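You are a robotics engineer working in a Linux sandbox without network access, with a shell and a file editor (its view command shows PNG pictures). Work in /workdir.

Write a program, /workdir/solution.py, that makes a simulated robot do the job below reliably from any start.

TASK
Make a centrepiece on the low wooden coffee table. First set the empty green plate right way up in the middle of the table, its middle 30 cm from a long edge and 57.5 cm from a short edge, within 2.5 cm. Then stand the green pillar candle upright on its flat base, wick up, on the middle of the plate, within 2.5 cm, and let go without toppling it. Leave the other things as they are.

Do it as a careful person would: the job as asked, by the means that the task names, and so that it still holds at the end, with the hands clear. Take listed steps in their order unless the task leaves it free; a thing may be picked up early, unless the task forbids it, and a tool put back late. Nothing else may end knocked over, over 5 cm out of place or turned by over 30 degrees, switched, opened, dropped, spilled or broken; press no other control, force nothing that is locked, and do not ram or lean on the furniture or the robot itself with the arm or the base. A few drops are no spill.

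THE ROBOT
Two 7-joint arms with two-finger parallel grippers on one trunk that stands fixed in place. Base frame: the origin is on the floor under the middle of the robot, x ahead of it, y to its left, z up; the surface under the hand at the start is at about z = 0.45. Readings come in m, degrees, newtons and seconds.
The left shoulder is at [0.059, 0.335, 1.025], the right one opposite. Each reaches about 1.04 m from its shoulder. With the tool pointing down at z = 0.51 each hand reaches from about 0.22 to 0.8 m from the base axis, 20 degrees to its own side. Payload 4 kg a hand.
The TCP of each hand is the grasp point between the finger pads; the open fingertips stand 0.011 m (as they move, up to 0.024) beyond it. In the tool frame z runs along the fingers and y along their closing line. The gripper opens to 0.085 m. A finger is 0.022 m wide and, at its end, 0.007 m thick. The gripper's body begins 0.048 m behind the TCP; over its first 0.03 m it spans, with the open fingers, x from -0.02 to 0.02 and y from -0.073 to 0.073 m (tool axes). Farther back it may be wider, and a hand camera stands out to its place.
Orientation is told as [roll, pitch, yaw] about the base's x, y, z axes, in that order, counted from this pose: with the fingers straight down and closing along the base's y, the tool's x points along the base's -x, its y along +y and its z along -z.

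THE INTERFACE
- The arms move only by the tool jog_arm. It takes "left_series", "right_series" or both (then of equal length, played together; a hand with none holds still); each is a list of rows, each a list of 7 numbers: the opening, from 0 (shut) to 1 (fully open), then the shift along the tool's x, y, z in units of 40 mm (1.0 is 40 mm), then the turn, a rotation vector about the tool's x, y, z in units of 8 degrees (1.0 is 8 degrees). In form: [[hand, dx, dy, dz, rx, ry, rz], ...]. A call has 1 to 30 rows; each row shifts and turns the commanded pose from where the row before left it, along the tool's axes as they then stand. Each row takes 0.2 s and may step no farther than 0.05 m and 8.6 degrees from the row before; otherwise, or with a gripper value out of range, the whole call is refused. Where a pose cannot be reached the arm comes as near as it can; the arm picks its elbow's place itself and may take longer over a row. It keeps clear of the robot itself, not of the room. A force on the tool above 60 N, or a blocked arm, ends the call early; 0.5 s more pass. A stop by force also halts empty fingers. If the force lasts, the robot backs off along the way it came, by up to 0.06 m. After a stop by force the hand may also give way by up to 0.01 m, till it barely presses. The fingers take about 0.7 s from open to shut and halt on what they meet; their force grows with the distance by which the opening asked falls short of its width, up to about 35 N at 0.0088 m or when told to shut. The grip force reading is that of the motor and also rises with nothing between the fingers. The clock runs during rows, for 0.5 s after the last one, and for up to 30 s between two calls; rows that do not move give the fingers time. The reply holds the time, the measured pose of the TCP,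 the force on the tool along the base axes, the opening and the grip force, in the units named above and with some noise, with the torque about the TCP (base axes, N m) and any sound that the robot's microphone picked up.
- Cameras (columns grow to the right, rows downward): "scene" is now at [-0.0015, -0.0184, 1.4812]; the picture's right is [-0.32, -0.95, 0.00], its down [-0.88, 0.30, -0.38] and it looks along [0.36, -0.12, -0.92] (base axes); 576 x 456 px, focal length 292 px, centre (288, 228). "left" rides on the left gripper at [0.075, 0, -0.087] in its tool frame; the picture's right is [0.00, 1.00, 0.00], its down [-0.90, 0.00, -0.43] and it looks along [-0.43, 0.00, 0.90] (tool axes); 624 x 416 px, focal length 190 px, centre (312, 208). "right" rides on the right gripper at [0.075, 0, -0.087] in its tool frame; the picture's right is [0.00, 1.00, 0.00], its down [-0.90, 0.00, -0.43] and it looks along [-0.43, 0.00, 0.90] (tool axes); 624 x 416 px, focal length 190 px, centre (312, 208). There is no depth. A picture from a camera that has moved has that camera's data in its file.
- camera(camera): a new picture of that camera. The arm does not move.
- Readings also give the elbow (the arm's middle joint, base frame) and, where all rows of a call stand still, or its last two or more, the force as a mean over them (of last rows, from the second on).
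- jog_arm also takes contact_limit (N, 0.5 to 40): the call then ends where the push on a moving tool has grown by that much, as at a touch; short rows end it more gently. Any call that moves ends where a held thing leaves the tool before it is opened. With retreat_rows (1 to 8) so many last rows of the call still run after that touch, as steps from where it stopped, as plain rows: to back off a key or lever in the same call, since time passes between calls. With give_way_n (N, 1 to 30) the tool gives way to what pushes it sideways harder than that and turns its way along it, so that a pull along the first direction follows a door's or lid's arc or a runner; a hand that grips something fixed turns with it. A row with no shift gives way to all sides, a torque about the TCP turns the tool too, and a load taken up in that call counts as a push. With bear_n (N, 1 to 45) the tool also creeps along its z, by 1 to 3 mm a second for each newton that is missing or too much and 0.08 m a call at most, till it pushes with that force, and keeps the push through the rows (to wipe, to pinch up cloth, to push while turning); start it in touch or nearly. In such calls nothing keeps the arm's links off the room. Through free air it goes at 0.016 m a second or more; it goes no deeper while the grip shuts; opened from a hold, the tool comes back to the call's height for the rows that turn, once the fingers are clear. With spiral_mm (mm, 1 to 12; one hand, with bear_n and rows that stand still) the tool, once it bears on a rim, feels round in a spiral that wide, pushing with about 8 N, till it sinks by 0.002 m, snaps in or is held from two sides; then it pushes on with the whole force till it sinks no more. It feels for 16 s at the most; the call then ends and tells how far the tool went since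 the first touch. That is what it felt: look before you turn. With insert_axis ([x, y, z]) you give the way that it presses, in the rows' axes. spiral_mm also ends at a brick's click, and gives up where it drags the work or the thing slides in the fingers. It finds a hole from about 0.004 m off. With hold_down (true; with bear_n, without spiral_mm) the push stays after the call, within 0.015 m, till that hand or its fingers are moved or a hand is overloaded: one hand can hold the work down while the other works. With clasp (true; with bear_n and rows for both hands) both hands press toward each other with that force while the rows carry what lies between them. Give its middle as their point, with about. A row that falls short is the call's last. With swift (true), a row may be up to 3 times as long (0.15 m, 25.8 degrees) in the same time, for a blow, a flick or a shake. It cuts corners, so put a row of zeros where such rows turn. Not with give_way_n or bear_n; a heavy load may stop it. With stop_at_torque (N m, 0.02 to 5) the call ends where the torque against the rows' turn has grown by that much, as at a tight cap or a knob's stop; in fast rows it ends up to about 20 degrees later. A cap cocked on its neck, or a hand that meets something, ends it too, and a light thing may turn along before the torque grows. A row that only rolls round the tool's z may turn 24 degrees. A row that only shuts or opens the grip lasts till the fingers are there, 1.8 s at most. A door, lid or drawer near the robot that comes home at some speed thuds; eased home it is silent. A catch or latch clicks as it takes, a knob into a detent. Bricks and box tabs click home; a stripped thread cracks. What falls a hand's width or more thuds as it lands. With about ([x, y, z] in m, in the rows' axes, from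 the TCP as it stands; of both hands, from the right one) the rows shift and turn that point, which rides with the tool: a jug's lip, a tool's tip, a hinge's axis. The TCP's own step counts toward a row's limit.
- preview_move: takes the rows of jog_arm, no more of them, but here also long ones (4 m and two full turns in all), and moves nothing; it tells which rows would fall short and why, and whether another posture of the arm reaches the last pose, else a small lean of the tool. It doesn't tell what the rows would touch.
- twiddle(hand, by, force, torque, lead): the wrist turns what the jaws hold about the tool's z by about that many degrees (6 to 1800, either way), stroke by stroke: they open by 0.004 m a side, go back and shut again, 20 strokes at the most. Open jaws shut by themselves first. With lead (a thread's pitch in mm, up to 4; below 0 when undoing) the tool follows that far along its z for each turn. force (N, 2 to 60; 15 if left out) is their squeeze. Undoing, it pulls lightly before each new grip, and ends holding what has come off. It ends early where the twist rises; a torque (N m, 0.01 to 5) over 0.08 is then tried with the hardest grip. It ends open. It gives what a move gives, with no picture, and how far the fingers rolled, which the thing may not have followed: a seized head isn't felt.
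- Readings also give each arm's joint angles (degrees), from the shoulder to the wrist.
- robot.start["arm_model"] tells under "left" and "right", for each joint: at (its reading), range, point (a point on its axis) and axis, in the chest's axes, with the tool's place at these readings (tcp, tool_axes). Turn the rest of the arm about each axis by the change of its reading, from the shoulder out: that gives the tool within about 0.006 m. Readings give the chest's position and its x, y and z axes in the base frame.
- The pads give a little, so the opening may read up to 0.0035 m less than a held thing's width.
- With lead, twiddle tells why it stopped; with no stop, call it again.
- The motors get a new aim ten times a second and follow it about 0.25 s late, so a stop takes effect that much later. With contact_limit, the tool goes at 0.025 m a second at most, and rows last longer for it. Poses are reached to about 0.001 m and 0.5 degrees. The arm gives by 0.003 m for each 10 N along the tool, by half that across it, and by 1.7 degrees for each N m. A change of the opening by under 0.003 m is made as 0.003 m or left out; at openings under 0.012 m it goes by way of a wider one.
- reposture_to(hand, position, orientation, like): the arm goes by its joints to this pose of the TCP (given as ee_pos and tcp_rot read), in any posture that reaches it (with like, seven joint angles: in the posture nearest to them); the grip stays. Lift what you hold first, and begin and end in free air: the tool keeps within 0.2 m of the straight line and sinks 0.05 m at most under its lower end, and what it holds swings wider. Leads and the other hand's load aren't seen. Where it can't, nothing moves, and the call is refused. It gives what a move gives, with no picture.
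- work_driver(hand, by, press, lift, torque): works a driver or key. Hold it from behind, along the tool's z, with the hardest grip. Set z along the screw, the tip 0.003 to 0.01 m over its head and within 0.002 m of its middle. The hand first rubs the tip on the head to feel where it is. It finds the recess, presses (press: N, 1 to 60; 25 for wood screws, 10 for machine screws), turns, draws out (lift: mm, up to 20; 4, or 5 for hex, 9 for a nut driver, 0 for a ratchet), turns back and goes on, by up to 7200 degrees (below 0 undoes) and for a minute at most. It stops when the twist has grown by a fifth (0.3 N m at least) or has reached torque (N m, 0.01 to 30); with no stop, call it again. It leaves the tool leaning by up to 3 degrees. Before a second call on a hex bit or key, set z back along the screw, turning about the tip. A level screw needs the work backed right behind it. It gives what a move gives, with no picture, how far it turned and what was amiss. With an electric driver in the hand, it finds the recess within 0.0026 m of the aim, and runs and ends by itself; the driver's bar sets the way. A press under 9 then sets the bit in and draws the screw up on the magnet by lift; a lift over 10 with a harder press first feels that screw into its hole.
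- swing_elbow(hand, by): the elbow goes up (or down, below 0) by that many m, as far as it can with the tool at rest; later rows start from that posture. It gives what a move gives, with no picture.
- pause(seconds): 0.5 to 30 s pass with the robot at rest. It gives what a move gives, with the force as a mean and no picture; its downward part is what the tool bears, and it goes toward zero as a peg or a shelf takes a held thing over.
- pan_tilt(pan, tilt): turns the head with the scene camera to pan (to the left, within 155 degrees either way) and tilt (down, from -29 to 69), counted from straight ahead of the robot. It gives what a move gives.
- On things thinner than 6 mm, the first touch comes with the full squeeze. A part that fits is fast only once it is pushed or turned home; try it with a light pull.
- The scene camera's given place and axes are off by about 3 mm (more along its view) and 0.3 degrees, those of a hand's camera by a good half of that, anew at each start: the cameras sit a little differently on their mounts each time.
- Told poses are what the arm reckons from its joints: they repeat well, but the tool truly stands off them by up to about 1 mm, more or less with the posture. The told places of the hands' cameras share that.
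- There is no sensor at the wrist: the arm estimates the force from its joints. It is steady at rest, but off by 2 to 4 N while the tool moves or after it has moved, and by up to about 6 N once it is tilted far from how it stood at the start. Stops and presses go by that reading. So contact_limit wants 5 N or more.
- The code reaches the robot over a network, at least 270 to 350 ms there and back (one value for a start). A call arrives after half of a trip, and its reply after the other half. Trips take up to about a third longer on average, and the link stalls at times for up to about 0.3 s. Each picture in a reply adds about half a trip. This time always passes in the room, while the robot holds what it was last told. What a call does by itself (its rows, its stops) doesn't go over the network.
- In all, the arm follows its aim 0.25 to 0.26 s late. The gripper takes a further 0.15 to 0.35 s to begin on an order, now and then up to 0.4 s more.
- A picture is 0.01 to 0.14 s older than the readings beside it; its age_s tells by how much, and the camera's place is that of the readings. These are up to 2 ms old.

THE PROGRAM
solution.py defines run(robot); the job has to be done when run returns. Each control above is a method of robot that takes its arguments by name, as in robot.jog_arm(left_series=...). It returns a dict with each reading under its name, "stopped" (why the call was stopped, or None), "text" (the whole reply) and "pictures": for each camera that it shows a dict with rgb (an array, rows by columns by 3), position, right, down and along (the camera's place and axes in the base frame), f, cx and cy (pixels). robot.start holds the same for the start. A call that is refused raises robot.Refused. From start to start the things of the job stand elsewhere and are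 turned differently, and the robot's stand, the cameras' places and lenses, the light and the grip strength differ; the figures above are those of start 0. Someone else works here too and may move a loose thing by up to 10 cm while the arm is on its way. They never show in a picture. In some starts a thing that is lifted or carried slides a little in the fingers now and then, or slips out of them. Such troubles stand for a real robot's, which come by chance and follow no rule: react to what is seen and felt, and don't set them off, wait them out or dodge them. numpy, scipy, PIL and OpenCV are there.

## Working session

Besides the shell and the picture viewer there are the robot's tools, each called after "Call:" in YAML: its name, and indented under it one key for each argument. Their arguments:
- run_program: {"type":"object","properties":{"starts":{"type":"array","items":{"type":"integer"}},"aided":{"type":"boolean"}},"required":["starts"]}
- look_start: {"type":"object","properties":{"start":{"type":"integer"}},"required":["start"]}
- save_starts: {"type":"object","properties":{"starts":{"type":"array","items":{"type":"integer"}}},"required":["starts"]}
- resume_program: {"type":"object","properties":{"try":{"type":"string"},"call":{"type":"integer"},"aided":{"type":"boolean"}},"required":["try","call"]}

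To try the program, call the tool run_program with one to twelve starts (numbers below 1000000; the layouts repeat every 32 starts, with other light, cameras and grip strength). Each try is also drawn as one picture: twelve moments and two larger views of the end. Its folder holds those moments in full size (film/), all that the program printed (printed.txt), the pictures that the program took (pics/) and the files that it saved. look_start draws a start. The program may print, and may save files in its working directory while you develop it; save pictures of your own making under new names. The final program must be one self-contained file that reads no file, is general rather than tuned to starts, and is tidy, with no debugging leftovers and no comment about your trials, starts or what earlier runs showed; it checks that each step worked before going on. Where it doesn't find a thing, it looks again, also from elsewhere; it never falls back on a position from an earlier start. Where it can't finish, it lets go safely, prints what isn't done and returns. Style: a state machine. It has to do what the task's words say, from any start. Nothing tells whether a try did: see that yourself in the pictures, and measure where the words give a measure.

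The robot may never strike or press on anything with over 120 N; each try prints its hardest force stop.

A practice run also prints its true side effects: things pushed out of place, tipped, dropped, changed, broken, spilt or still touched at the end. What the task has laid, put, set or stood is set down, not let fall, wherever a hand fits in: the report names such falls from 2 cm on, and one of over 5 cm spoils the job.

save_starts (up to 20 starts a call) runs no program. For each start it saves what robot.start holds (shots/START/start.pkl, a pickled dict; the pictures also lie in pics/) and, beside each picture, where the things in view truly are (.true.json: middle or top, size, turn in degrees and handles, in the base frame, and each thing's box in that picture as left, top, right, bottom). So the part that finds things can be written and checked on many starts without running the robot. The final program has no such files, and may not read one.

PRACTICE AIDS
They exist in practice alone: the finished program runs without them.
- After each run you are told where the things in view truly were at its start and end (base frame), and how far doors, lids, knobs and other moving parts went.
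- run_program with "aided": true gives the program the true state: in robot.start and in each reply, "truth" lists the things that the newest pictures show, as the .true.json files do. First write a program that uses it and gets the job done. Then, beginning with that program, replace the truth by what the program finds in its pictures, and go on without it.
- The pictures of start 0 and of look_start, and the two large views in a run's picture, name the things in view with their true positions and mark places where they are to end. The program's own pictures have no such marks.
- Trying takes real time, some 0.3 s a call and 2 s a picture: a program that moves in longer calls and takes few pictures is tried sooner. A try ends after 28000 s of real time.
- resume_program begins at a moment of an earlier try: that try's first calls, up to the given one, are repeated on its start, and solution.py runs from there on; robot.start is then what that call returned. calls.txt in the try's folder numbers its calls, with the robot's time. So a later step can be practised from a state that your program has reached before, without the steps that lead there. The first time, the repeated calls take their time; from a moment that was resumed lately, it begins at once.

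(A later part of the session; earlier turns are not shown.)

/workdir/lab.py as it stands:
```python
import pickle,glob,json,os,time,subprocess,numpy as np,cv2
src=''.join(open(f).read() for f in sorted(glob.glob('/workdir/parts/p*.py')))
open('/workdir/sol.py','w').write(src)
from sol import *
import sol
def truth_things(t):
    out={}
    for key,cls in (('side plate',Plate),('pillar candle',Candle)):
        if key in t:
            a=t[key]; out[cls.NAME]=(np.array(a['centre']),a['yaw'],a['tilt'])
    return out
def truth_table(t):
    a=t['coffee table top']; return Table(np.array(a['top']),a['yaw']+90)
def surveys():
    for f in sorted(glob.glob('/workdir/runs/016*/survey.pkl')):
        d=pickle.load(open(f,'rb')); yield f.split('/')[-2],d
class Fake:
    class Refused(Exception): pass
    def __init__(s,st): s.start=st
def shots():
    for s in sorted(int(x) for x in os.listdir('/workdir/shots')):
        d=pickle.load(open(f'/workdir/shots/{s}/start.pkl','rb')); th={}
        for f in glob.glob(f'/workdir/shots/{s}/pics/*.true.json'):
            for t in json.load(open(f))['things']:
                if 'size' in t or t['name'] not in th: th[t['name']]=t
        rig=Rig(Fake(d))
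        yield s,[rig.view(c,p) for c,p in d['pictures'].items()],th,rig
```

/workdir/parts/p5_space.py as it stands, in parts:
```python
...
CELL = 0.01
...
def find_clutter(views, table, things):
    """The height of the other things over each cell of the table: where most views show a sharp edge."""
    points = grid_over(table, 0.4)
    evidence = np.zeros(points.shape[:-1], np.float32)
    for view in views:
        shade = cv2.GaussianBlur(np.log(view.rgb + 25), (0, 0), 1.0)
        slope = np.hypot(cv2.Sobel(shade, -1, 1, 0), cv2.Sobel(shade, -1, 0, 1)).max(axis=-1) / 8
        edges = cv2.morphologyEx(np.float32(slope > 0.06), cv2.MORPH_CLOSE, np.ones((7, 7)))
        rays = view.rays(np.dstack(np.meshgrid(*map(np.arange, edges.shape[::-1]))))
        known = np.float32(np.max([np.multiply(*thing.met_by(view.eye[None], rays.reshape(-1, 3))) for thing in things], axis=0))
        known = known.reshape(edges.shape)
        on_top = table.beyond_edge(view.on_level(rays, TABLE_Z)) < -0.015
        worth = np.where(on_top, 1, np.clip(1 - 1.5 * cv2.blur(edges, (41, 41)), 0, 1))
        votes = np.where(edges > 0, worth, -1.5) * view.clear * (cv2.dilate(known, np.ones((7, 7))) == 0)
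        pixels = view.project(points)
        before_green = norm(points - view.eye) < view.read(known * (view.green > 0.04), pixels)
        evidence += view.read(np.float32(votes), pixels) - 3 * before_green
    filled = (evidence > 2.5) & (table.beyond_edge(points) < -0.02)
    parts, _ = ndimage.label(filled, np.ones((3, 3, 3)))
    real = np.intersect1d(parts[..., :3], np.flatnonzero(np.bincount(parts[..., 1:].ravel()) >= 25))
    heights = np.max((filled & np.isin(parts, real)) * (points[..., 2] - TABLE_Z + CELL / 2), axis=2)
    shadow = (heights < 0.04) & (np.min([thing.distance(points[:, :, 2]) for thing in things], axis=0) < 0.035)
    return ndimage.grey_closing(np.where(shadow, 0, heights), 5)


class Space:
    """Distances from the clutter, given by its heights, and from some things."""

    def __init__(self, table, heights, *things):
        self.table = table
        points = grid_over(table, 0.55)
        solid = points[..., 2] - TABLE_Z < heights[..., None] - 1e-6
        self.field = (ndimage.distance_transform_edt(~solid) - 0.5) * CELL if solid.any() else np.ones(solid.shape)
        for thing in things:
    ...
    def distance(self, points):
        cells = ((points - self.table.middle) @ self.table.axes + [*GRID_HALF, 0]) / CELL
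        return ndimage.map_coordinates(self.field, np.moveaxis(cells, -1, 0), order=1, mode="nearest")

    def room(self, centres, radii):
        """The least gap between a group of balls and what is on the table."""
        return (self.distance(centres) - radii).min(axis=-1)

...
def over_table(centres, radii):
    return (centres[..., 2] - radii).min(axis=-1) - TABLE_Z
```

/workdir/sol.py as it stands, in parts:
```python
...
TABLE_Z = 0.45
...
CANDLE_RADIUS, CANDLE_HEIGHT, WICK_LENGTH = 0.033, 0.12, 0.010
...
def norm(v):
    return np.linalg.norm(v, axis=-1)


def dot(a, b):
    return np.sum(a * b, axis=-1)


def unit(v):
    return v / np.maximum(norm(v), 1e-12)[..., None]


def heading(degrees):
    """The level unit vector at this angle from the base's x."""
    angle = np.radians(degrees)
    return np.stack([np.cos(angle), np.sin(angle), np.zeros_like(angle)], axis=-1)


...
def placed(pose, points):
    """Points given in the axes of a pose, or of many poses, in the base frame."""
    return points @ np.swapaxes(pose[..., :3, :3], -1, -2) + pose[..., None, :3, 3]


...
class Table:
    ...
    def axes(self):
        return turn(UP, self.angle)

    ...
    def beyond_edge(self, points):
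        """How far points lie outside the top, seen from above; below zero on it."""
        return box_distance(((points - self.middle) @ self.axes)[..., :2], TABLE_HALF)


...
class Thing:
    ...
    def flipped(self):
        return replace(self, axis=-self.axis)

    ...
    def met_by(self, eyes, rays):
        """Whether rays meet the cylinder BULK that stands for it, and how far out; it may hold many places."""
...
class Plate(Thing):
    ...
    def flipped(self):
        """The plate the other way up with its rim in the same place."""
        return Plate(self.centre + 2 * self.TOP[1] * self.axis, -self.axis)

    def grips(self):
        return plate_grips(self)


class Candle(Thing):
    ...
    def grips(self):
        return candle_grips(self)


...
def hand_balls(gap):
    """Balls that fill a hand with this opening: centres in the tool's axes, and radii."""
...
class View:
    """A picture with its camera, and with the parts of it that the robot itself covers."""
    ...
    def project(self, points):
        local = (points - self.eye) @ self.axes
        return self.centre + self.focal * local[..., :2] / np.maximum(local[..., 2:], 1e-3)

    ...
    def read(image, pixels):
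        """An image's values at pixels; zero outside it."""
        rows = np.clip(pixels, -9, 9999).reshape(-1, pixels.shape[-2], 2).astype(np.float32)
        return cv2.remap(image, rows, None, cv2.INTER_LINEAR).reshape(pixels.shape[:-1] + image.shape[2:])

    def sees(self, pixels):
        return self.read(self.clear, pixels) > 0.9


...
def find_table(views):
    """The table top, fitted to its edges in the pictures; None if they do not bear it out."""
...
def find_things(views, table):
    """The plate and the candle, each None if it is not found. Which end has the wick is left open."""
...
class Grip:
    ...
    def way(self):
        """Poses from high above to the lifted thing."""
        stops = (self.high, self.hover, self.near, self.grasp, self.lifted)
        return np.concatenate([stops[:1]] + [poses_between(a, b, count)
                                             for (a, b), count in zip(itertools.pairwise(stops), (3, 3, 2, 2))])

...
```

View /workdir/v/t.png

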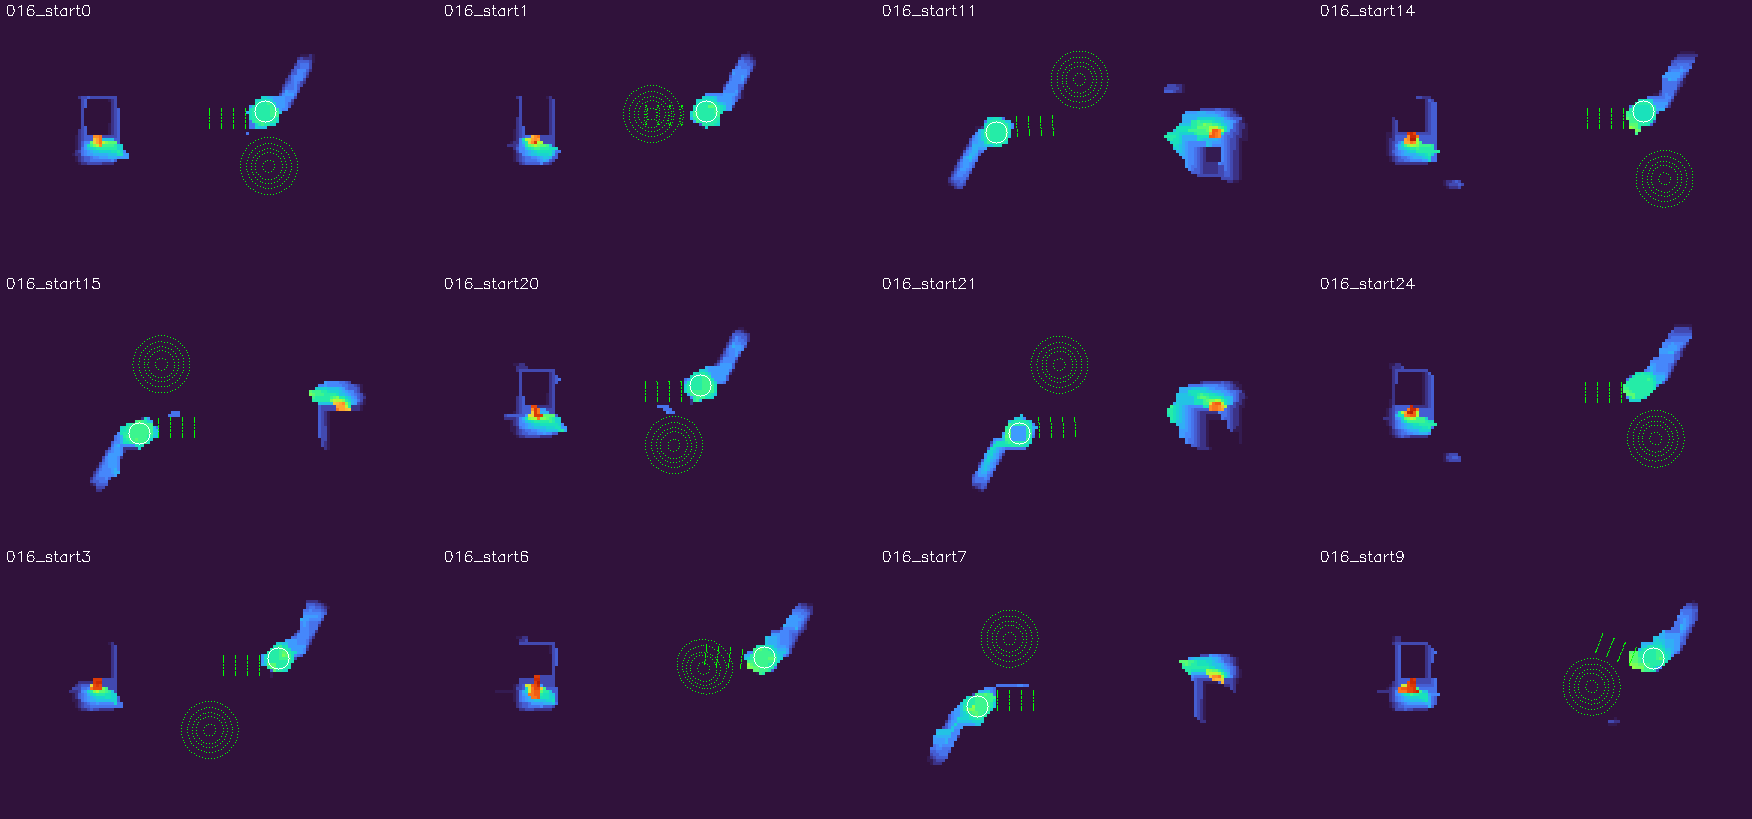

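```bash
cd /workdir; python - <<'E'
s=open('parts/p5_space.py').read()
a=s.index("    filled = (evidence"); b=s.index("class Space")
s=s[:a]+'''    filled = (evidence > 2.5) & (table.beyond_edge(points) < -0.02)
    filled[filled] = np.min([thing.distance(points[filled]) for thing in things], axis=0) > 0.02
    parts, _ = ndimage.label(filled, np.ones((3, 3, 3)))
    real = np.intersect1d(parts[..., :3], np.flatnonzero(np.bincount(parts[..., 1:].ravel()) >= 25))
    heights = np.max((filled & np.isin(parts, real)) * (points[..., 2] - TABLE_Z + CELL / 2), axis=2)
    shadow = (heights < 0.06) & (np.min([thing.distance(points[:, :, 2]) for thing in things], axis=0) < 0.035)
    return ndimage.grey_closing(np.where(shadow, 0, heights), 5)


'''+s[b:]
open('parts/p5_space.py','w').write(s)
E
cat > t7.py <<'E'
from lab import *
for n,d in surveys():
    if n!='016_start6': continue
    vs=[View(*r) for r in d['survey']+d['start']]; T=find_table(vs); p,c=find_things(vs,T); H=find_clutter(vs,T,[p,c])
    print(p,c); S=Space(T,H); 
    for i,g in enumerate(p.grips()):
        if g.style!=(1,) : continue
        ce,r=hand_balls(g.gap); ce=placed(g.way[:-2],ce); z=g.grasp[:3,2]
        ot=over_table(ce,r).min()
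        if ot>-0.02: print(f"az {np.degrees(np.arctan2(z[1],z[0])):.0f} el {-np.degrees(np.arcsin(z[2])):.0f} h {g.grasp[2,3]-TABLE_Z:.3f} strain {g.strain:.2f} table {ot:.3f} clutter {S.room(ce,r).min():.3f} candle {(c.distance(ce)-r).min():.3f}")
E
python t7.py
```

```text
Plate(centre=array([ 0.65603133, -0.04685052,  0.497742  ]), axis=array([ 0.36737511, -0.04840656, -0.92881232])) Candle(centre=array([ 0.72765608, -0.02638933,  0.48299999]), axis=array([-6.19959472e-01, -7.84633834e-01,  9.94601778e-10]))
az -180 el 6 h 0.073 strain 0.00 table 0.014 clutter 0.006 candle -0.019
az -179 el 16 h 0.073 strain 0.50 table 0.029 clutter 0.004 candle -0.018
az -179 el 26 h 0.073 strain 1.00 table 0.040 clutter 0.005 candle -0.016
az -179 el 21 h 0.083 strain 0.72 table 0.046 clutter 0.007 candle -0.008
az 166 el 6 h 0.073 strain 0.00 table 0.014 clutter 0.055 candle -0.011
az 165 el 16 h 0.073 strain 0.50 table 0.029 clutter 0.055 candle -0.009
az 165 el 26 h 0.073 strain 1.00 table 0.040 clutter 0.055 candle -0.006
az 165 el 21 h 0.083 strain 0.72 table 0.046 clutter 0.056 candle -0.001
az 151 el 5 h 0.071 strain 0.00 table 0.010 clutter 0.103 candle -0.006
az 150 el 15 h 0.071 strain 0.50 table 0.024 clutter 0.104 candle -0.003
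az 148 el 25 h 0.071 strain 1.00 table 0.038 clutter 0.104 candle 0.001
az 149 el 19 h 0.081 strain 0.72 table 0.042 clutter 0.105 candle 0.004
az 137 el 2 h 0.067 strain 0.00 table 0.002 clutter 0.131 candle -0.004
az 135 el 12 h 0.067 strain 0.50 table 0.016 clutter 0.131 candle -0.001
az 132 el 22 h 0.067 strain 1.00 table 0.031 clutter 0.132 candle 0.003
az 134 el 16 h 0.077 strain 0.72 table 0.033 clutter 0.132 candle 0.005
az 123 el -2 h 0.061 strain 0.00 table -0.009 clutter 0.148 candle 0.011
az 120 el 8 h 0.061 strain 0.50 table 0.005 clutter 0.149 candle 0.012
az 117 el 17 h 0.061 strain 1.00 table 0.019 clutter 0.151 candle 0.013
az 119 el 12 h 0.071 strain 0.72 table 0.021 clutter 0.150 candle 0.013
az 106 el 3 h 0.053 strain 0.50 table -0.009 clutter 0.166 candle 0.029
az 102 el 13 h 0.053 strain 1.00 table 0.004 clutter 0.168 candle 0.030
az 104 el 7 h 0.063 strain 0.72 table 0.007 clutter 0.167 candle 0.030
az 88 el 7 h 0.044 strain 1.00 table -0.012 clutter 0.182 candle 0.046
az 90 el 2 h 0.054 strain 0.72 table -0.009 clutter 0.181 candle 0.045
az -102 el 7 h 0.044 strain 1.00 table -0.013 clutter -0.011 candle 0.022
az -104 el 2 h 0.054 strain 0.72 table -0.009 clutter -0.013 candle 0.022
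az -120 el 3 h 0.052 strain 0.50 table -0.010 clutter -0.025 candle -0.001
az -116 el 12 h 0.052 strain 1.00 table 0.003 clutter -0.025 candle 0.001
az -118 el 7 h 0.062 strain 0.72 table 0.006 clutter -0.025 candle 0.000
az -137 el -2 h 0.060 strain 0.00 table -0.009 clutter -0.047 candle -0.020
az -134 el 8 h 0.060 strain 0.50 table 0.004 clutter -0.047 candle -0.016
az -131 el 17 h 0.060 strain 1.00 table 0.018 clutter -0.047 candle -0.017
az -133 el 12 h 0.070 strain 0.72 table 0.020 clutter -0.047 candle -0.013
az -151 el 2 h 0.066 strain 0.00 table 0.002 clutter -0.047 candle -0.029
az -149 el 12 h 0.066 strain 0.50 table 0.015 clutter -0.047 candle -0.027
az -146 el 21 h 0.066 strain 1.00 table 0.030 clutter -0.047 candle -0.029
az -148 el 16 h 0.076 strain 0.72 table 0.032 clutter -0.047 candle -0.018
az -165 el 5 h 0.071 strain 0.00 table 0.010 clutter -0.030 candle -0.025
az -164 el 14 h 0.071 strain 0.50 table 0.024 clutter -0.030 candle -0.027
az -162 el 24 h 0.071 strain 1.00 table 0.037 clutter -0.030 candle -0.028
az -163 el 19 h 0.081 strain 0.72 table 0.041 clutter -0.030 candle -0.014
```

```bash
cd /workdir; cat >> parts/p4_things.py <<'E'


def wick_contrast(candle, plate, views):
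    """By what share a thin line off the middle of the candle's top is darker than its surroundings."""
    top = candle.centre + CANDLE_HEIGHT / 2 * candle.axis
    line = top + np.linspace(0.2, 0.9, 5)[:, None] * WICK_LENGTH * candle.axis
    nearby = np.dstack(np.meshgrid(*[np.linspace(-0.004, 0.004, 9)] * 2)).reshape(-1, 1, 2)
    contrasts, weights = [0.0], [1e-6]
    for view in views:
        pixels, ray = view.project(line), unit(top - view.eye)
        scale = view.focal / max((top - view.eye) @ view.axes[:, 2], 0.02)
        met, distance = plate.met_by(view.eye[None], ray[None])
        if view.sees(pixels).all() and ray @ candle.axis < 0.05 and not (met & (distance < norm(top - view.eye))).any():
            size = 2 * int(0.004 * scale + 1.5) + 1
            dark = cv2.morphologyEx(np.log(view.rgb[..., 1] + 5), cv2.MORPH_BLACKHAT, np.ones((size, size)))
            along = view.read(dark, pixels + scale * nearby).mean(axis=1)
            contrasts.append(along.max() - np.median(along))
            weights.append(scale ** 2)
    return np.average(contrasts, weights=weights)
E
cat > t8.py <<'E'
from lab import *
import lab
for f in sorted(glob.glob('runs/01[56]*/survey.pkl')):
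    d=pickle.load(open(f,'rb'))
    vs=[View(*r) for r in d['survey']+d['start']]; T=truth_table(d['truth']); p,c=find_things(vs,T)
    if dot(c.axis,heading(d['truth']['pillar candle']['yaw']-90))<0: c=c.flipped()
    print(f[5:-11],round(wick_contrast(c,p,vs),3),round(wick_contrast(c.flipped(),p,vs),3))
E
python t8.py
```

```text
015_start1 0.059 0.042
015_start12 0.069 0.025
015_start15 0.083 0.03
015_start17 0.052 0.022
015_start20 0.068 0.096
015_start24 0.074 0.136
015_start29 0.112 0.033
015_start38 0.0 0.03
015_start43 0.067 0.089
015_start53 0.127 0.126
015_start7 0.042 0.167
015_start9 0.128 0.046
016_start0 0.086 0.1
016_start1 0.045 0.04
016_start11 0.07 0.117
016_start14 0.087 0.08
016_start15 0.057 0.045
016_start20 0.07 0.107
016_start21 0.0 0.105
016_start24 0.051 0.116
016_start3 0.074 0.051
016_start6 0.0 0.036
016_start7 0.074 0.09
016_start9 0.153 0.03
```

```bash
cd /workdir && ls && wc -l parts/*.py && cat parts/p1_base.py
```

```text
__pycache__
an.py
build.sh
collect.py
crop.py
kin.py
lab.py
mos.py
ortho.py
parts
pics
runs
shots
sol.py
solution.py
start0
summ.py
t2.py
t3.py
t4.py
t5.py
t6.py
t7.py
t8.py
t_plan.py
t_table.py
t_things.py
tile.py
v
xlib.py
zoom.py
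  295 parts/p1_base.py
  116 parts/p2_rig.py
  118 parts/p3_view.py
  163 parts/p4_things.py
   78 parts/p5_space.py
  207 parts/p6_plan.py
  977 total
"""Make a centrepiece: the green plate in the middle of the coffee table, the candle upright on it.

A state machine surveys the table, decides what is still to be done, does one
pick-and-place and surveys again, until the pictures show the finished job.
Lengths are metres in the base frame; poses are 4 x 4 matrices.
"""
import enum
import itertools
from dataclasses import dataclass, replace
from functools import cached_property

import cv2
import numpy as np
from scipy import ndimage
from scipy.spatial.distance import cdist
from scipy.spatial.transform import Rotation

HANDS = ("left", "right")
OTHER = {"left": "right", "right": "left"}
UP = np.array([0.0, 0.0, 1.0])
TOOL_DOWN = np.diag([-1.0, 1.0, -1.0])
FULL_GAP = 0.085
CAMERA_IN_TOOL = np.array([0.075, 0.0, -0.087])

TABLE_Z = 0.45
TABLE_HALF = np.array([0.575, 0.30])
PLATE_RADIUS, PLATE_HEIGHT, PLATE_FOOT, PLATE_FLOOR = 0.095, 0.022, 0.058, 0.005
CANDLE_RADIUS, CANDLE_HEIGHT, WICK_LENGTH = 0.033, 0.12, 0.010
TOLERANCE = 0.025


# ---------------------------------------------------------------- geometry

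def norm(v):
    return np.linalg.norm(v, axis=-1)


def dot(a, b):
    return np.sum(a * b, axis=-1)


def unit(v):
    return v / np.maximum(norm(v), 1e-12)[..., None]


def heading(degrees):
    """The level unit vector at this angle from the base's x."""
    angle = np.radians(degrees)
    return np.stack([np.cos(angle), np.sin(angle), np.zeros_like(angle)], axis=-1)


def turn(axis, degrees):
    return Rotation.from_rotvec(np.asarray(axis, float) * degrees, degrees=True).as_matrix()


def turn_between(a, b):
    """The smallest rotation that takes the unit vector a to b."""
    return Rotation.align_vectors([b], [a])[0].as_matrix()


def axes_about(z, x=None):
    """Right-handed axes with this z, and an x as near to the given one as can be."""
    if x is None:
        x = np.where(np.abs(z[..., 2:]) < 0.8, UP, [1.0, 0.0, 0.0])
    x = unit(x - z * dot(x, z)[..., None])
    return np.stack([x, np.cross(z, x), z], axis=-1)


def make_pose(position, axes):
    shape = np.broadcast_shapes(np.shape(position)[:-1], np.shape(axes)[:-2])
    pose = np.zeros(shape + (4, 4))
    pose[..., :3, :3], pose[..., :3, 3], pose[..., 3, 3] = axes, position, 1.0
    return pose


def shifted(pose, by):
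    return make_pose(pose[..., :3, 3] + by, pose[..., :3, :3])


def placed(pose, points):
    """Points given in the axes of a pose, or of many poses, in the base frame."""
    return points @ np.swapaxes(pose[..., :3, :3], -1, -2) + pose[..., None, :3, 3]


def pose_step(a, b):
    """The shift, and the turn as a rotation vector in degrees, from pose a to b in a's axes."""
    step = np.linalg.inv(a) @ b
    return step[:3, 3], Rotation.from_matrix(step[:3, :3]).as_rotvec(degrees=True)


def poses_between(a, b, count):
    """So many even steps from pose a (left out) to pose b."""
    shift, rotation = pose_step(a, b)
    share = np.linspace(0, 1, count + 1)[1:, None]
    return a @ make_pose(share * shift, Rotation.from_rotvec(share * rotation, degrees=True).as_matrix())


def box_distance(points, half):
    over = np.abs(points) - half
    return norm(np.maximum(over, 0)) + np.minimum(over.max(axis=-1), 0)


def segment_distance(points, a, b):
    a, b = np.asarray(a), np.asarray(b)
    share = np.clip(dot(points - a, b - a) / dot(b - a, b - a), 0, 1)
    return norm(points - a - share[..., None] * (b - a))


@dataclass(frozen=True)
class Table:
    middle: np.ndarray
    angle: float

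    @property
    def axes(self):
        return turn(UP, self.angle)

    def point(self, along, across):
        return self.middle + np.multiply.outer(along, self.axes[:, 0]) + np.multiply.outer(across, self.axes[:, 1])

    def beyond_edge(self, points):
        """How far points lie outside the top, seen from above; below zero on it."""
        return box_distance(((points - self.middle) @ self.axes)[..., :2], TABLE_HALF)


@dataclass(frozen=True)
class Thing:
    """A body of revolution; its axis runs from its base to its top."""
    centre: np.ndarray
    axis: np.ndarray

    @property
    def tilt(self):
        return np.degrees(np.arccos(np.clip(self.axis[2], -1, 1)))

    def moved(self, pose):
        return replace(self, centre=placed(pose, self.centre)[0], axis=pose[:3, :3] @ self.axis)

    def flipped(self):
        return replace(self, axis=-self.axis)

    def section(self, points):
        """Points as (distance from the axis, height above the centre along it)."""
        height = (points - self.centre) @ self.axis
        return np.stack([norm(points - self.centre - height[..., None] * self.axis), height], axis=-1)

    def ring(self, radius, height, count):
        spokes = heading(np.arange(count) * 360.0 / count) @ axes_about(self.axis).T
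        return self.centre + height * self.axis + radius * spokes

    def surface(self, spacing=0.03):
        return np.vstack([self.ring(r, h, int(2 * np.pi * r / spacing) + 1) for r, h in self.RINGS])

    def depth(self):
        """How far its lowest point lies under its centre."""
        rise = self.axis[..., 2]
        return np.max([r * np.sqrt(np.maximum(1 - rise ** 2, 0)) - h * rise for r, h in (self.BASE, self.TOP)], axis=0)

    def met_by(self, eyes, rays):
        """Whether rays meet the cylinder BULK that stands for it, and how far out; it may hold many places."""
        radius, height, half = self.BULK
        centre, axis = np.atleast_2d(np.float32(self.centre + height * self.axis), np.float32(self.axis))
        eye_up, ray_up = axis @ eyes.T - dot(axis, centre)[:, None], axis @ rays.T
        across = np.maximum(1 - ray_up ** 2, 1e-6)
        nearest = (centre @ rays.T - dot(eyes, rays) + eye_up * ray_up) / across
        eye_out = dot(eyes, eyes) - 2 * centre @ eyes.T + dot(centre, centre)[:, None] - eye_up ** 2
        chord = nearest ** 2 - (eye_out - radius ** 2) / across
        up = eye_up + nearest * ray_up
        met = (chord > 0) & (np.maximum(np.abs(up) - half, 0) ** 2 <= chord * ray_up ** 2)
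        return met, nearest - (up - np.clip(up, -half, half)) / np.where(ray_up == 0, 1, ray_up)


class Plate(Thing):
    NAME, HELD_GAP = "plate", 0.004
    BASE, TOP = (PLATE_FOOT, -PLATE_HEIGHT / 2), (PLATE_RADIUS, PLATE_HEIGHT / 2 - 0.001)
    BULK = (PLATE_RADIUS - 0.001, 0.008, 0.003)
    PROFILE = ((0.0, -0.0085), (0.055, -0.0085), (0.066, 0.003), (0.093, 0.009))
    RINGS = (BASE, TOP, (0.075, 0.005), (0.045, -0.008), (0.02, -0.008))

    def distance(self, points):
        section = self.section(points)
        return np.min([segment_distance(section, a, b) for a, b in itertools.pairwise(self.PROFILE)], axis=0) - 0.002

    def flipped(self):
        """The plate the other way up with its rim in the same place."""
        return Plate(self.centre + 2 * self.TOP[1] * self.axis, -self.axis)

    def grips(self):
        return plate_grips(self)


class Candle(Thing):
    NAME, HELD_GAP = "candle", 2 * CANDLE_RADIUS
    BASE, TOP = (CANDLE_RADIUS, -CANDLE_HEIGHT / 2), (CANDLE_RADIUS, CANDLE_HEIGHT / 2)
    BULK = (CANDLE_RADIUS, 0.0, CANDLE_HEIGHT / 2)
    RINGS = (BASE, TOP, (CANDLE_RADIUS, -0.02), (CANDLE_RADIUS, 0.02), (0.0, BASE[1]), (0.0, TOP[1]))

    def distance(self, points):
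        return box_distance(self.section(points), self.TOP)

    def grips(self):
        return candle_grips(self)


# ---------------------------------------------------------------- the robot's shape and joints

def fingertip_reach(gap):
    return 0.0243 - 0.0133 * (gap / FULL_GAP) ** 3


def hand_balls(gap):
    """Balls that fill a hand with this opening: centres in the tool's axes, and radii."""
    tip = fingertip_reach(gap)
    ankle = np.array([gap / 2 + 0.018, tip - 0.048])
    knee = np.array([0.0515 + 0.13 * gap, -0.066 - 0.25 * gap])
    balls = []
    for x, y in itertools.product((-1, 1), repeat=2):
        balls += [(x * 0.0065, y * (gap / 2 + 0.0055), tip - back, 0.0055) for back in (0.007, 0.019, 0.031)]
        balls += [(x * 0.008, y * out, z, 0.011) for out, z in (ankle, (ankle + knee) / 2, knee)]
    balls += [(0, y, -0.068, 0.02) for y in (-0.016, 0.016)]
    balls += [(0, 0, z, 0.042) for z in (-0.102, -0.135, -0.17, -0.21, -0.25)]
    balls += [(0.082, 0, -0.098, 0.02), (0.055, 0, -0.113, 0.011), (-0.04, 0, -0.1, 0.025)]
    balls += [(0.058, y, -0.152, 0.025) for y in (-0.024, 0.0, 0.024)]
    balls = np.array(balls)
    return balls[:, :3], balls[:, 3]


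def trunk_distance(points):
    """Distance from the shoulder beam, the column under it, the neck and the shoulders."""
    beam = box_distance(points - [0.028, 0.0, 0.685], [0.118, 0.46, 0.06])
    column = segment_distance(points, [0, 0, 0], [0, 0, 0.62]) - 0.12
    neck = segment_distance(points, [-0.04, 0, 0.7], [-0.04, 0, 1.5]) - 0.07
    folded = np.concatenate([points[..., :1], np.abs(points[..., 1:2]), points[..., 2:]], axis=-1)
    shoulders = segment_distance(folded, [0.06, 0.33, 0.75], [0.06, 0.33, 1.03]) - 0.06
    return np.min([beam, column, neck, shoulders], axis=0)


class Arm:
    """Kinematics of one arm, for many sets of joint angles (radians) at once."""
    LINK_RADII = np.array([0.06, 0.06, 0.065, 0.055, 0.055, 0.055, 0.055])
    TOOL_TO_WRIST = 0.31

    def __init__(self, model, chest):
        self.zero = np.radians(model["at"])
        self.limits = np.radians(model["range"])
        self.points = placed(chest, np.array(model["point"]))
        self.axes = unit(np.array(model["axis"]) @ chest[:3, :3].T)
        tool_axes = Rotation.from_matrix(np.array(model["tool_axes"]).T).as_matrix()
        self.tool = chest @ make_pose(np.array(model["tcp"]), tool_axes)
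        self.cross = np.array([np.cross(np.eye(3), axis) for axis in self.axes])
        self.shoulder = self.points[1]

    def forward(self, joints):
        """The tool's poses, and a point on and the direction of every joint's axis."""
        change = (joints - self.zero)[..., None, None]
        turns = np.eye(3) + np.sin(change) * self.cross + (1 - np.cos(change)) * (self.cross @ self.cross)
        reaches = np.diff(np.vstack([self.points, self.tool[:3, 3]]), axis=0)
        points, axes = np.empty(joints.shape + (3,)), np.empty(joints.shape + (3,))
        at, rotation = self.points[0], np.eye(3)
        for j in range(7):
            points[..., j, :], axes[..., j, :] = at, rotation @ self.axes[j]
            rotation = rotation @ turns[..., j, :, :]
            at = at + rotation @ reaches[j]
        return make_pose(at, rotation @ self.tool[:3, :3]), points, axes

    def solve(self, joints, goals, rounds):
        """Moves the joints to the goals by least change, as the robot does; also gives the miss."""
        lever = 0.3
        for _ in range(rounds):
            tool, points, axes = self.forward(joints)
            twist = np.cross(tool[:, :3, :3], goals[..., :3, :3], axis=-2).sum(axis=-1) / 2
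            error = np.hstack([goals[..., :3, 3] - tool[:, :3, 3], lever * twist])
            rates = np.concatenate([np.cross(axes, tool[:, None, :3, 3] - points), lever * axes], axis=2)
            damped = rates.transpose(0, 2, 1) @ rates + 1e-4 * np.eye(6)
            step = (rates @ np.linalg.solve(damped, error[..., None]))[..., 0]
            joints = joints + step / np.maximum(1, np.abs(step).max(axis=1, keepdims=True) / 0.5)
        return joints, norm((tool - goals)[..., :3, :].reshape(-1, 12) * np.tile([lever] * 3 + [1], 3))

    def link_balls(self, points):
        """Centres of the balls that fill the upper arm and the forearm (radii: LINK_RADII)."""
        shoulder, elbow, wrist = points[..., 1, :], points[..., 3, :], points[..., 5, :]
        return np.stack([shoulder + share * (elbow - shoulder) for share in (0.55, 0.78, 1.0)]
                        + [elbow + share * (wrist - elbow) for share in (0.25, 0.5, 0.75, 1.0)], axis=-2)

    def balls(self, joints, gap):
        """Centres and radii of the balls that fill the arm and its hand."""
        tool, points, _ = self.forward(joints)
        centres, radii = hand_balls(gap)
        return (np.concatenate([self.link_balls(points), placed(tool, centres)], axis=-2),
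                np.concatenate([self.LINK_RADII, radii]))

    def freedom(self, joints):
        """Degrees left before a joint is at its end, or the wrist folded against the forearm."""
        room = np.degrees(np.minimum(joints - self.limits[:, 0], self.limits[:, 1] - joints))
        return (room - [0, 0, 0, 0, 0, 10, 0]).min(axis=-1)
```

```bash
cd /workdir && cat parts/p2_rig.py parts/p3_view.py
```

```text
# ---------------------------------------------------------------- the robot

class Setback(Exception):
    """A step did not work as planned; the hand lets go safely and the table is surveyed anew."""


class Rig:
    """The robot's controls in terms of poses, with its latest readings."""
    STILL = [0.0] * 6

    def __init__(self, robot):
        self.robot, self.readings = robot, robot.start
        chest = make_pose(np.array(robot.start["chest position"]), np.array(robot.start["chest axes"]).T)
        self.arms = {hand: Arm(robot.start["arm_model"][hand], chest) for hand in HANDS}
        self.opening = {hand: min(1.0, self.gap(hand) / FULL_GAP) for hand in HANDS}

    def pose(self, hand):
        axes = Rotation.from_euler("xyz", self.readings[hand + "_tcp_rot"], degrees=True).as_matrix()
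        return make_pose(np.array(self.readings[hand + "_ee_pos"]), axes @ TOOL_DOWN)

    def joints(self, hand):
        return np.radians(self.readings[hand + "_joint angles"])

    def gap(self, hand):
        return self.readings[hand + "_finger_gap"]

    def balls(self, hand):
        return self.arms[hand].balls(self.joints(hand), self.gap(hand))

    def view(self, camera, picture=None):
        if picture is None:
            picture = self.robot.camera(camera=camera)["pictures"][camera]
        return View(picture, *map(np.concatenate, zip(*map(self.balls, HANDS))))

    def views(self):
        return [self.view(camera) for camera in ("scene",) + HANDS]

    def face(self, point):
        """Turns the head to a point."""
        ray = point - self.robot.start["pictures"]["scene"]["position"]
        tilt = np.degrees(np.arctan2(-ray[2], norm(ray[:2])))
        self.readings = self.robot.pan_tilt(pan=float(np.degrees(np.arctan2(ray[1], ray[0]))), tilt=float(min(tilt, 65)))

    def rows(self, hand, poses, shift_step, turn_step):
        rows, at = [], self.pose(hand)
        for goal in poses:
            shift, rotation = pose_step(at, goal)
            for pose in poses_between(at, goal, int(max(norm(shift) / shift_step, norm(rotation) / turn_step)) + 1):
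                shift, rotation = pose_step(at, pose)
                rows.append([self.opening[hand]] + (shift / 0.04).tolist() + (rotation / 8).tolist())
                at = pose
        return rows

    def move(self, hand, poses, speed=0.2, turn_speed=40, **options):
        """Takes the tool through poses (m/s, degrees/s); gives why it was stopped, or None."""
        rows = self.rows(hand, poses, speed * 0.2, turn_speed * 0.2)
        for first in range(0, len(rows), 30):
            self.readings = self.robot.jog_arm(**{hand + "_series": rows[first:first + 30]}, **options)
            if self.readings["stopped"]:
                return self.readings["stopped"]
            if "out of reach" in self.readings["text"] and first + 30 < len(rows):
                return "out of reach"
        return None

    def move_both(self, poses):
        """Takes both tools at once to their poses, or as near as they come."""
        series = {hand: self.rows(hand, [poses[hand]], 0.045, 8) for hand in HANDS}
        length = min(30, max(map(len, series.values())))
        self.readings = self.robot.jog_arm(**{
            hand + "_series": (rows + [[self.opening[hand]] + self.STILL] * length)[:length]
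            for hand, rows in series.items()})

    def is_at(self, hand, pose, distance=0.006, degrees=4):
        shift, rotation = pose_step(self.pose(hand), pose)
        return norm(shift) < distance and norm(rotation) < degrees

    def go(self, hand, poses, **options):
        """A move that has to arrive."""
        stopped = self.move(hand, poses, **options)
        if not self.is_at(hand, poses[-1]):
            raise Setback(f"the {hand} hand did not arrive ({stopped or 'out of reach'})")

    def can_follow(self, hand, poses):
        """Asks the robot whether the tool can pass through these poses from where it is."""
        poses = poses[np.unique(np.linspace(0, len(poses) - 1, 30).round().astype(int))]
        try:
            reply = self.robot.preview_move(**{hand + "_series": self.rows(hand, poses, np.inf, np.inf)})
        except self.robot.Refused:
            return False
        return "fall short" not in reply["text"]

    def set_gap(self, hand, gap, stages=1):
        """Opens or shuts the fingers, in stages where it has to be gentle."""
        gaps = np.linspace(self.gap(hand), gap, stages + 1)[1:]
        rows = [[float(np.clip(each / FULL_GAP, 0, 1))] + self.STILL for each in gaps]
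        self.opening[hand] = rows[-1][0]
        self.readings = self.robot.jog_arm(**{hand + "_series": rows + rows[-1:]})

    def swing(self, hand, joints):
        """Takes the arm to a posture along the straight line between the joint angles."""
        start = self.joints(hand)
        change = np.degrees(np.abs(joints - start).max())
        if change < 4:
            return
        for each in np.linspace(start, joints, int(change / 60) + 2)[1:]:
            pose = self.arms[hand].forward(each)[0]
            angles = Rotation.from_matrix(pose[:3, :3] @ TOOL_DOWN).as_euler("xyz", degrees=True)
            try:
                self.readings = self.robot.reposture_to(hand=hand, position=pose[:3, 3].tolist(),
                                                        orientation=angles.tolist(), like=np.degrees(each).tolist())
            except self.robot.Refused as refusal:
                raise Setback(f"the {hand} arm cannot change its posture ({refusal})") from None
            if self.readings["stopped"]:
                raise Setback(f"the {hand} arm was stopped ({self.readings['stopped']})")


# ---------------------------------------------------------------- pictures

class View:
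    """A picture with its camera, and with the parts of it that the robot itself covers."""

    def __init__(self, picture, ball_centres, ball_radii):
        self.eye = np.array(picture["position"], float)
        self.axes = np.column_stack([picture[key] for key in ("right", "down", "along")])
        self.focal, self.centre = picture["f"], np.array([picture["cx"], picture["cy"]]) - 0.5
        self.rgb = cv2.GaussianBlur(picture["rgb"].astype(np.float32), (0, 0), 0.6)
        red, green, blue = cv2.split(self.rgb)
        self.green = (green - np.maximum(red, blue)) / (green + np.maximum(red, blue) + 12)
        self.warmth = (2 * red - green - blue) / (2 * red + green + blue + 24)
        self.clear = self._clear_of_robot(ball_centres - self.eye, ball_radii)

    def _clear_of_robot(self, centres, radii):
        height, width = self.green.shape
        rays = self.rays(np.dstack(np.meshgrid(np.arange(0, width, 4), np.arange(0, height, 4))) + 1.5)
        apart = norm(centres) > radii + 0.005
        covered = (rays @ centres[apart].T > np.sqrt(norm(centres[apart]) ** 2 - (radii[apart] + 0.002) ** 2)).any(axis=-1)
        for level in (0.63, 0.68, 0.74, 0.82, 0.9, 1.0):
            if level < self.eye[2]:
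                covered |= trunk_distance(self.on_level(rays, level)) < 0.01
        return cv2.resize((~covered).astype(np.float32), (width, height))

    def rays(self, pixels):
        flat = (pixels - self.centre) / self.focal
        return unit(flat @ self.axes[:, :2].T + self.axes[:, 2])

    def on_level(self, rays, z):
        """Where rays come down to a height; far away for those that never do."""
        return self.eye + rays * ((z - self.eye[2]) / np.minimum(rays[..., 2:], -1e-3))

    def project(self, points):
        local = (points - self.eye) @ self.axes
        return self.centre + self.focal * local[..., :2] / np.maximum(local[..., 2:], 1e-3)

    @staticmethod
    def read(image, pixels):
        """An image's values at pixels; zero outside it."""
        rows = np.clip(pixels, -9, 9999).reshape(-1, pixels.shape[-2], 2).astype(np.float32)
        return cv2.remap(image, rows, None, cv2.INTER_LINEAR).reshape(pixels.shape[:-1] + image.shape[2:])

    def sees(self, pixels):
        return self.read(self.clear, pixels) > 0.9


def median_seen(values, seen):
    """The median over the first axis of the values that were seen; nan where none was."""
    ordered = np.sort(np.where(seen, values, np.nan), axis=0)
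    count = seen.sum(axis=0, keepdims=True)
    return (np.take_along_axis(ordered, (count - 1) // 2, 0) + np.take_along_axis(ordered, count // 2, 0))[0] / 2


def peak_offsets(strength, steps):
    """For each row, where along the steps it peaks, to a fraction of a step, and how high."""
    rows, at = np.arange(len(strength)), strength[:, 1:-1].argmax(axis=1) + 1
    before, peak, after = strength[rows, at - 1], strength[rows, at], strength[rows, at + 1]
    between = np.clip(0.5 * (after - before) / np.maximum(2 * peak - before - after, 1e-9), -1, 1)
    return steps[at] + between * (steps[1] - steps[0]), peak


def robust_step(slopes, misses, weights, scale, stiffness):
    """The change of parameters that best cancels the misses, heeding large ones less."""
    step = np.zeros(slopes.shape[1])
    for widen in (4, 2, 1, 1):
        heed = weights / (1 + ((misses - slopes @ step) / (widen * scale)) ** 2) ** 2
        step = np.linalg.solve(slopes.T @ (heed[:, None] * slopes) + np.diag(stiffness), slopes.T @ (heed * misses))
    return step


def guess_table(views):
    """Roughly, the table top: the rectangle of its size that is warmer in colour than its surroundings."""
    steps, margin = np.arange(-80, 81) * 0.02, 40
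    ground = [0.6, 0.0, TABLE_Z] + np.dstack(np.meshgrid(steps, steps, [0.0], indexing="ij"))
    places = ground[margin:-margin, margin:-margin]
    pixels = [view.project(ground) for view in views]
    warmth = median_seen(np.array([view.read(view.warmth, at) for view, at in zip(views, pixels)]),
                         np.array([view.sees(at) for view, at in zip(views, pixels)]))
    level = np.mean(np.nanpercentile(warmth[margin:-margin, margin:-margin], [40, 90]))
    wood = np.nan_to_num(np.clip((warmth - level) / 0.04, -1, 1), nan=-0.2).astype(np.float32)
    angles, fits = np.arange(-90, 90, 3), []
    for angle in angles:
        beyond = Table(places[margin, margin], angle).beyond_edge(places)
        top, border = np.float32(beyond < 0), np.float32((beyond > 0) & (beyond < 0.1))
        fits.append(cv2.matchTemplate(np.maximum(wood, -0.2), top, cv2.TM_CCORR)
                    - cv2.matchTemplate(wood, border, cv2.TM_CCORR))
    best = np.unravel_index(np.argmax(fits), np.shape(fits))
    return Table(places[best[1:]], angles[best[0]])


def find_table(views):
    """The table top, fitted to its edges in the pictures; None if they do not bear it out."""
    table = guess_table(views)
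    side = np.repeat(np.arange(4), [12, 12, 22, 22])
    outward = np.array([[1.0, 0.0], [-1.0, 0.0], [0.0, 1.0], [0.0, -1.0]])[side]
    along = np.concatenate([np.linspace(-0.92, 0.92, count) for count in np.bincount(side)])
    spots = (outward + along[:, None] * np.abs(outward[:, ::-1])) * TABLE_HALF
    slopes = np.column_stack([outward, spots[:, 0] * outward[:, 1] - spots[:, 1] * outward[:, 0]])
    for reach in (0.05, 0.03, 0.015, 0.015):
        steps = np.arange(-reach, reach + 1e-6, 0.0015)
        lines = (spots[:, None, None] + steps[:, None] * outward[:, None, None]
                 + np.linspace(-0.02, 0.02, 7)[:, None, None] * outward[:, None, None, ::-1])
        misses, weights = [], []
        for view in views:
            pixels = view.project(table.point(lines[..., 0], lines[..., 1]))
            red, green, blue = np.moveaxis(view.read(view.rgb, pixels).mean(axis=1), -1, 0)
            wood = np.log(np.maximum(2 * red - (green + blue) / 2, 20))
            miss, peak = peak_offsets(-ndimage.gaussian_filter1d(wood, 1.5, order=1, mode="nearest"), steps)
            misses.append(miss)
            weights.append(np.clip(peak / 0.04, 0, 1) * view.sees(pixels).all(axis=(1, 2)))
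        misses, weights = np.concatenate(misses), np.concatenate(weights)
        step = robust_step(np.tile(slopes, (len(views), 1)), misses, weights, reach / 3, [0.01] * 3)
        table = Table(table.point(*step[:2]), table.angle + np.degrees(step[2]))
    support = np.bincount(np.tile(side, len(views)), weights * (np.abs(misses) < 0.005))
    return table if support.min() > 5 or support[:2].max() > 25 < support[2:].min() else None
```

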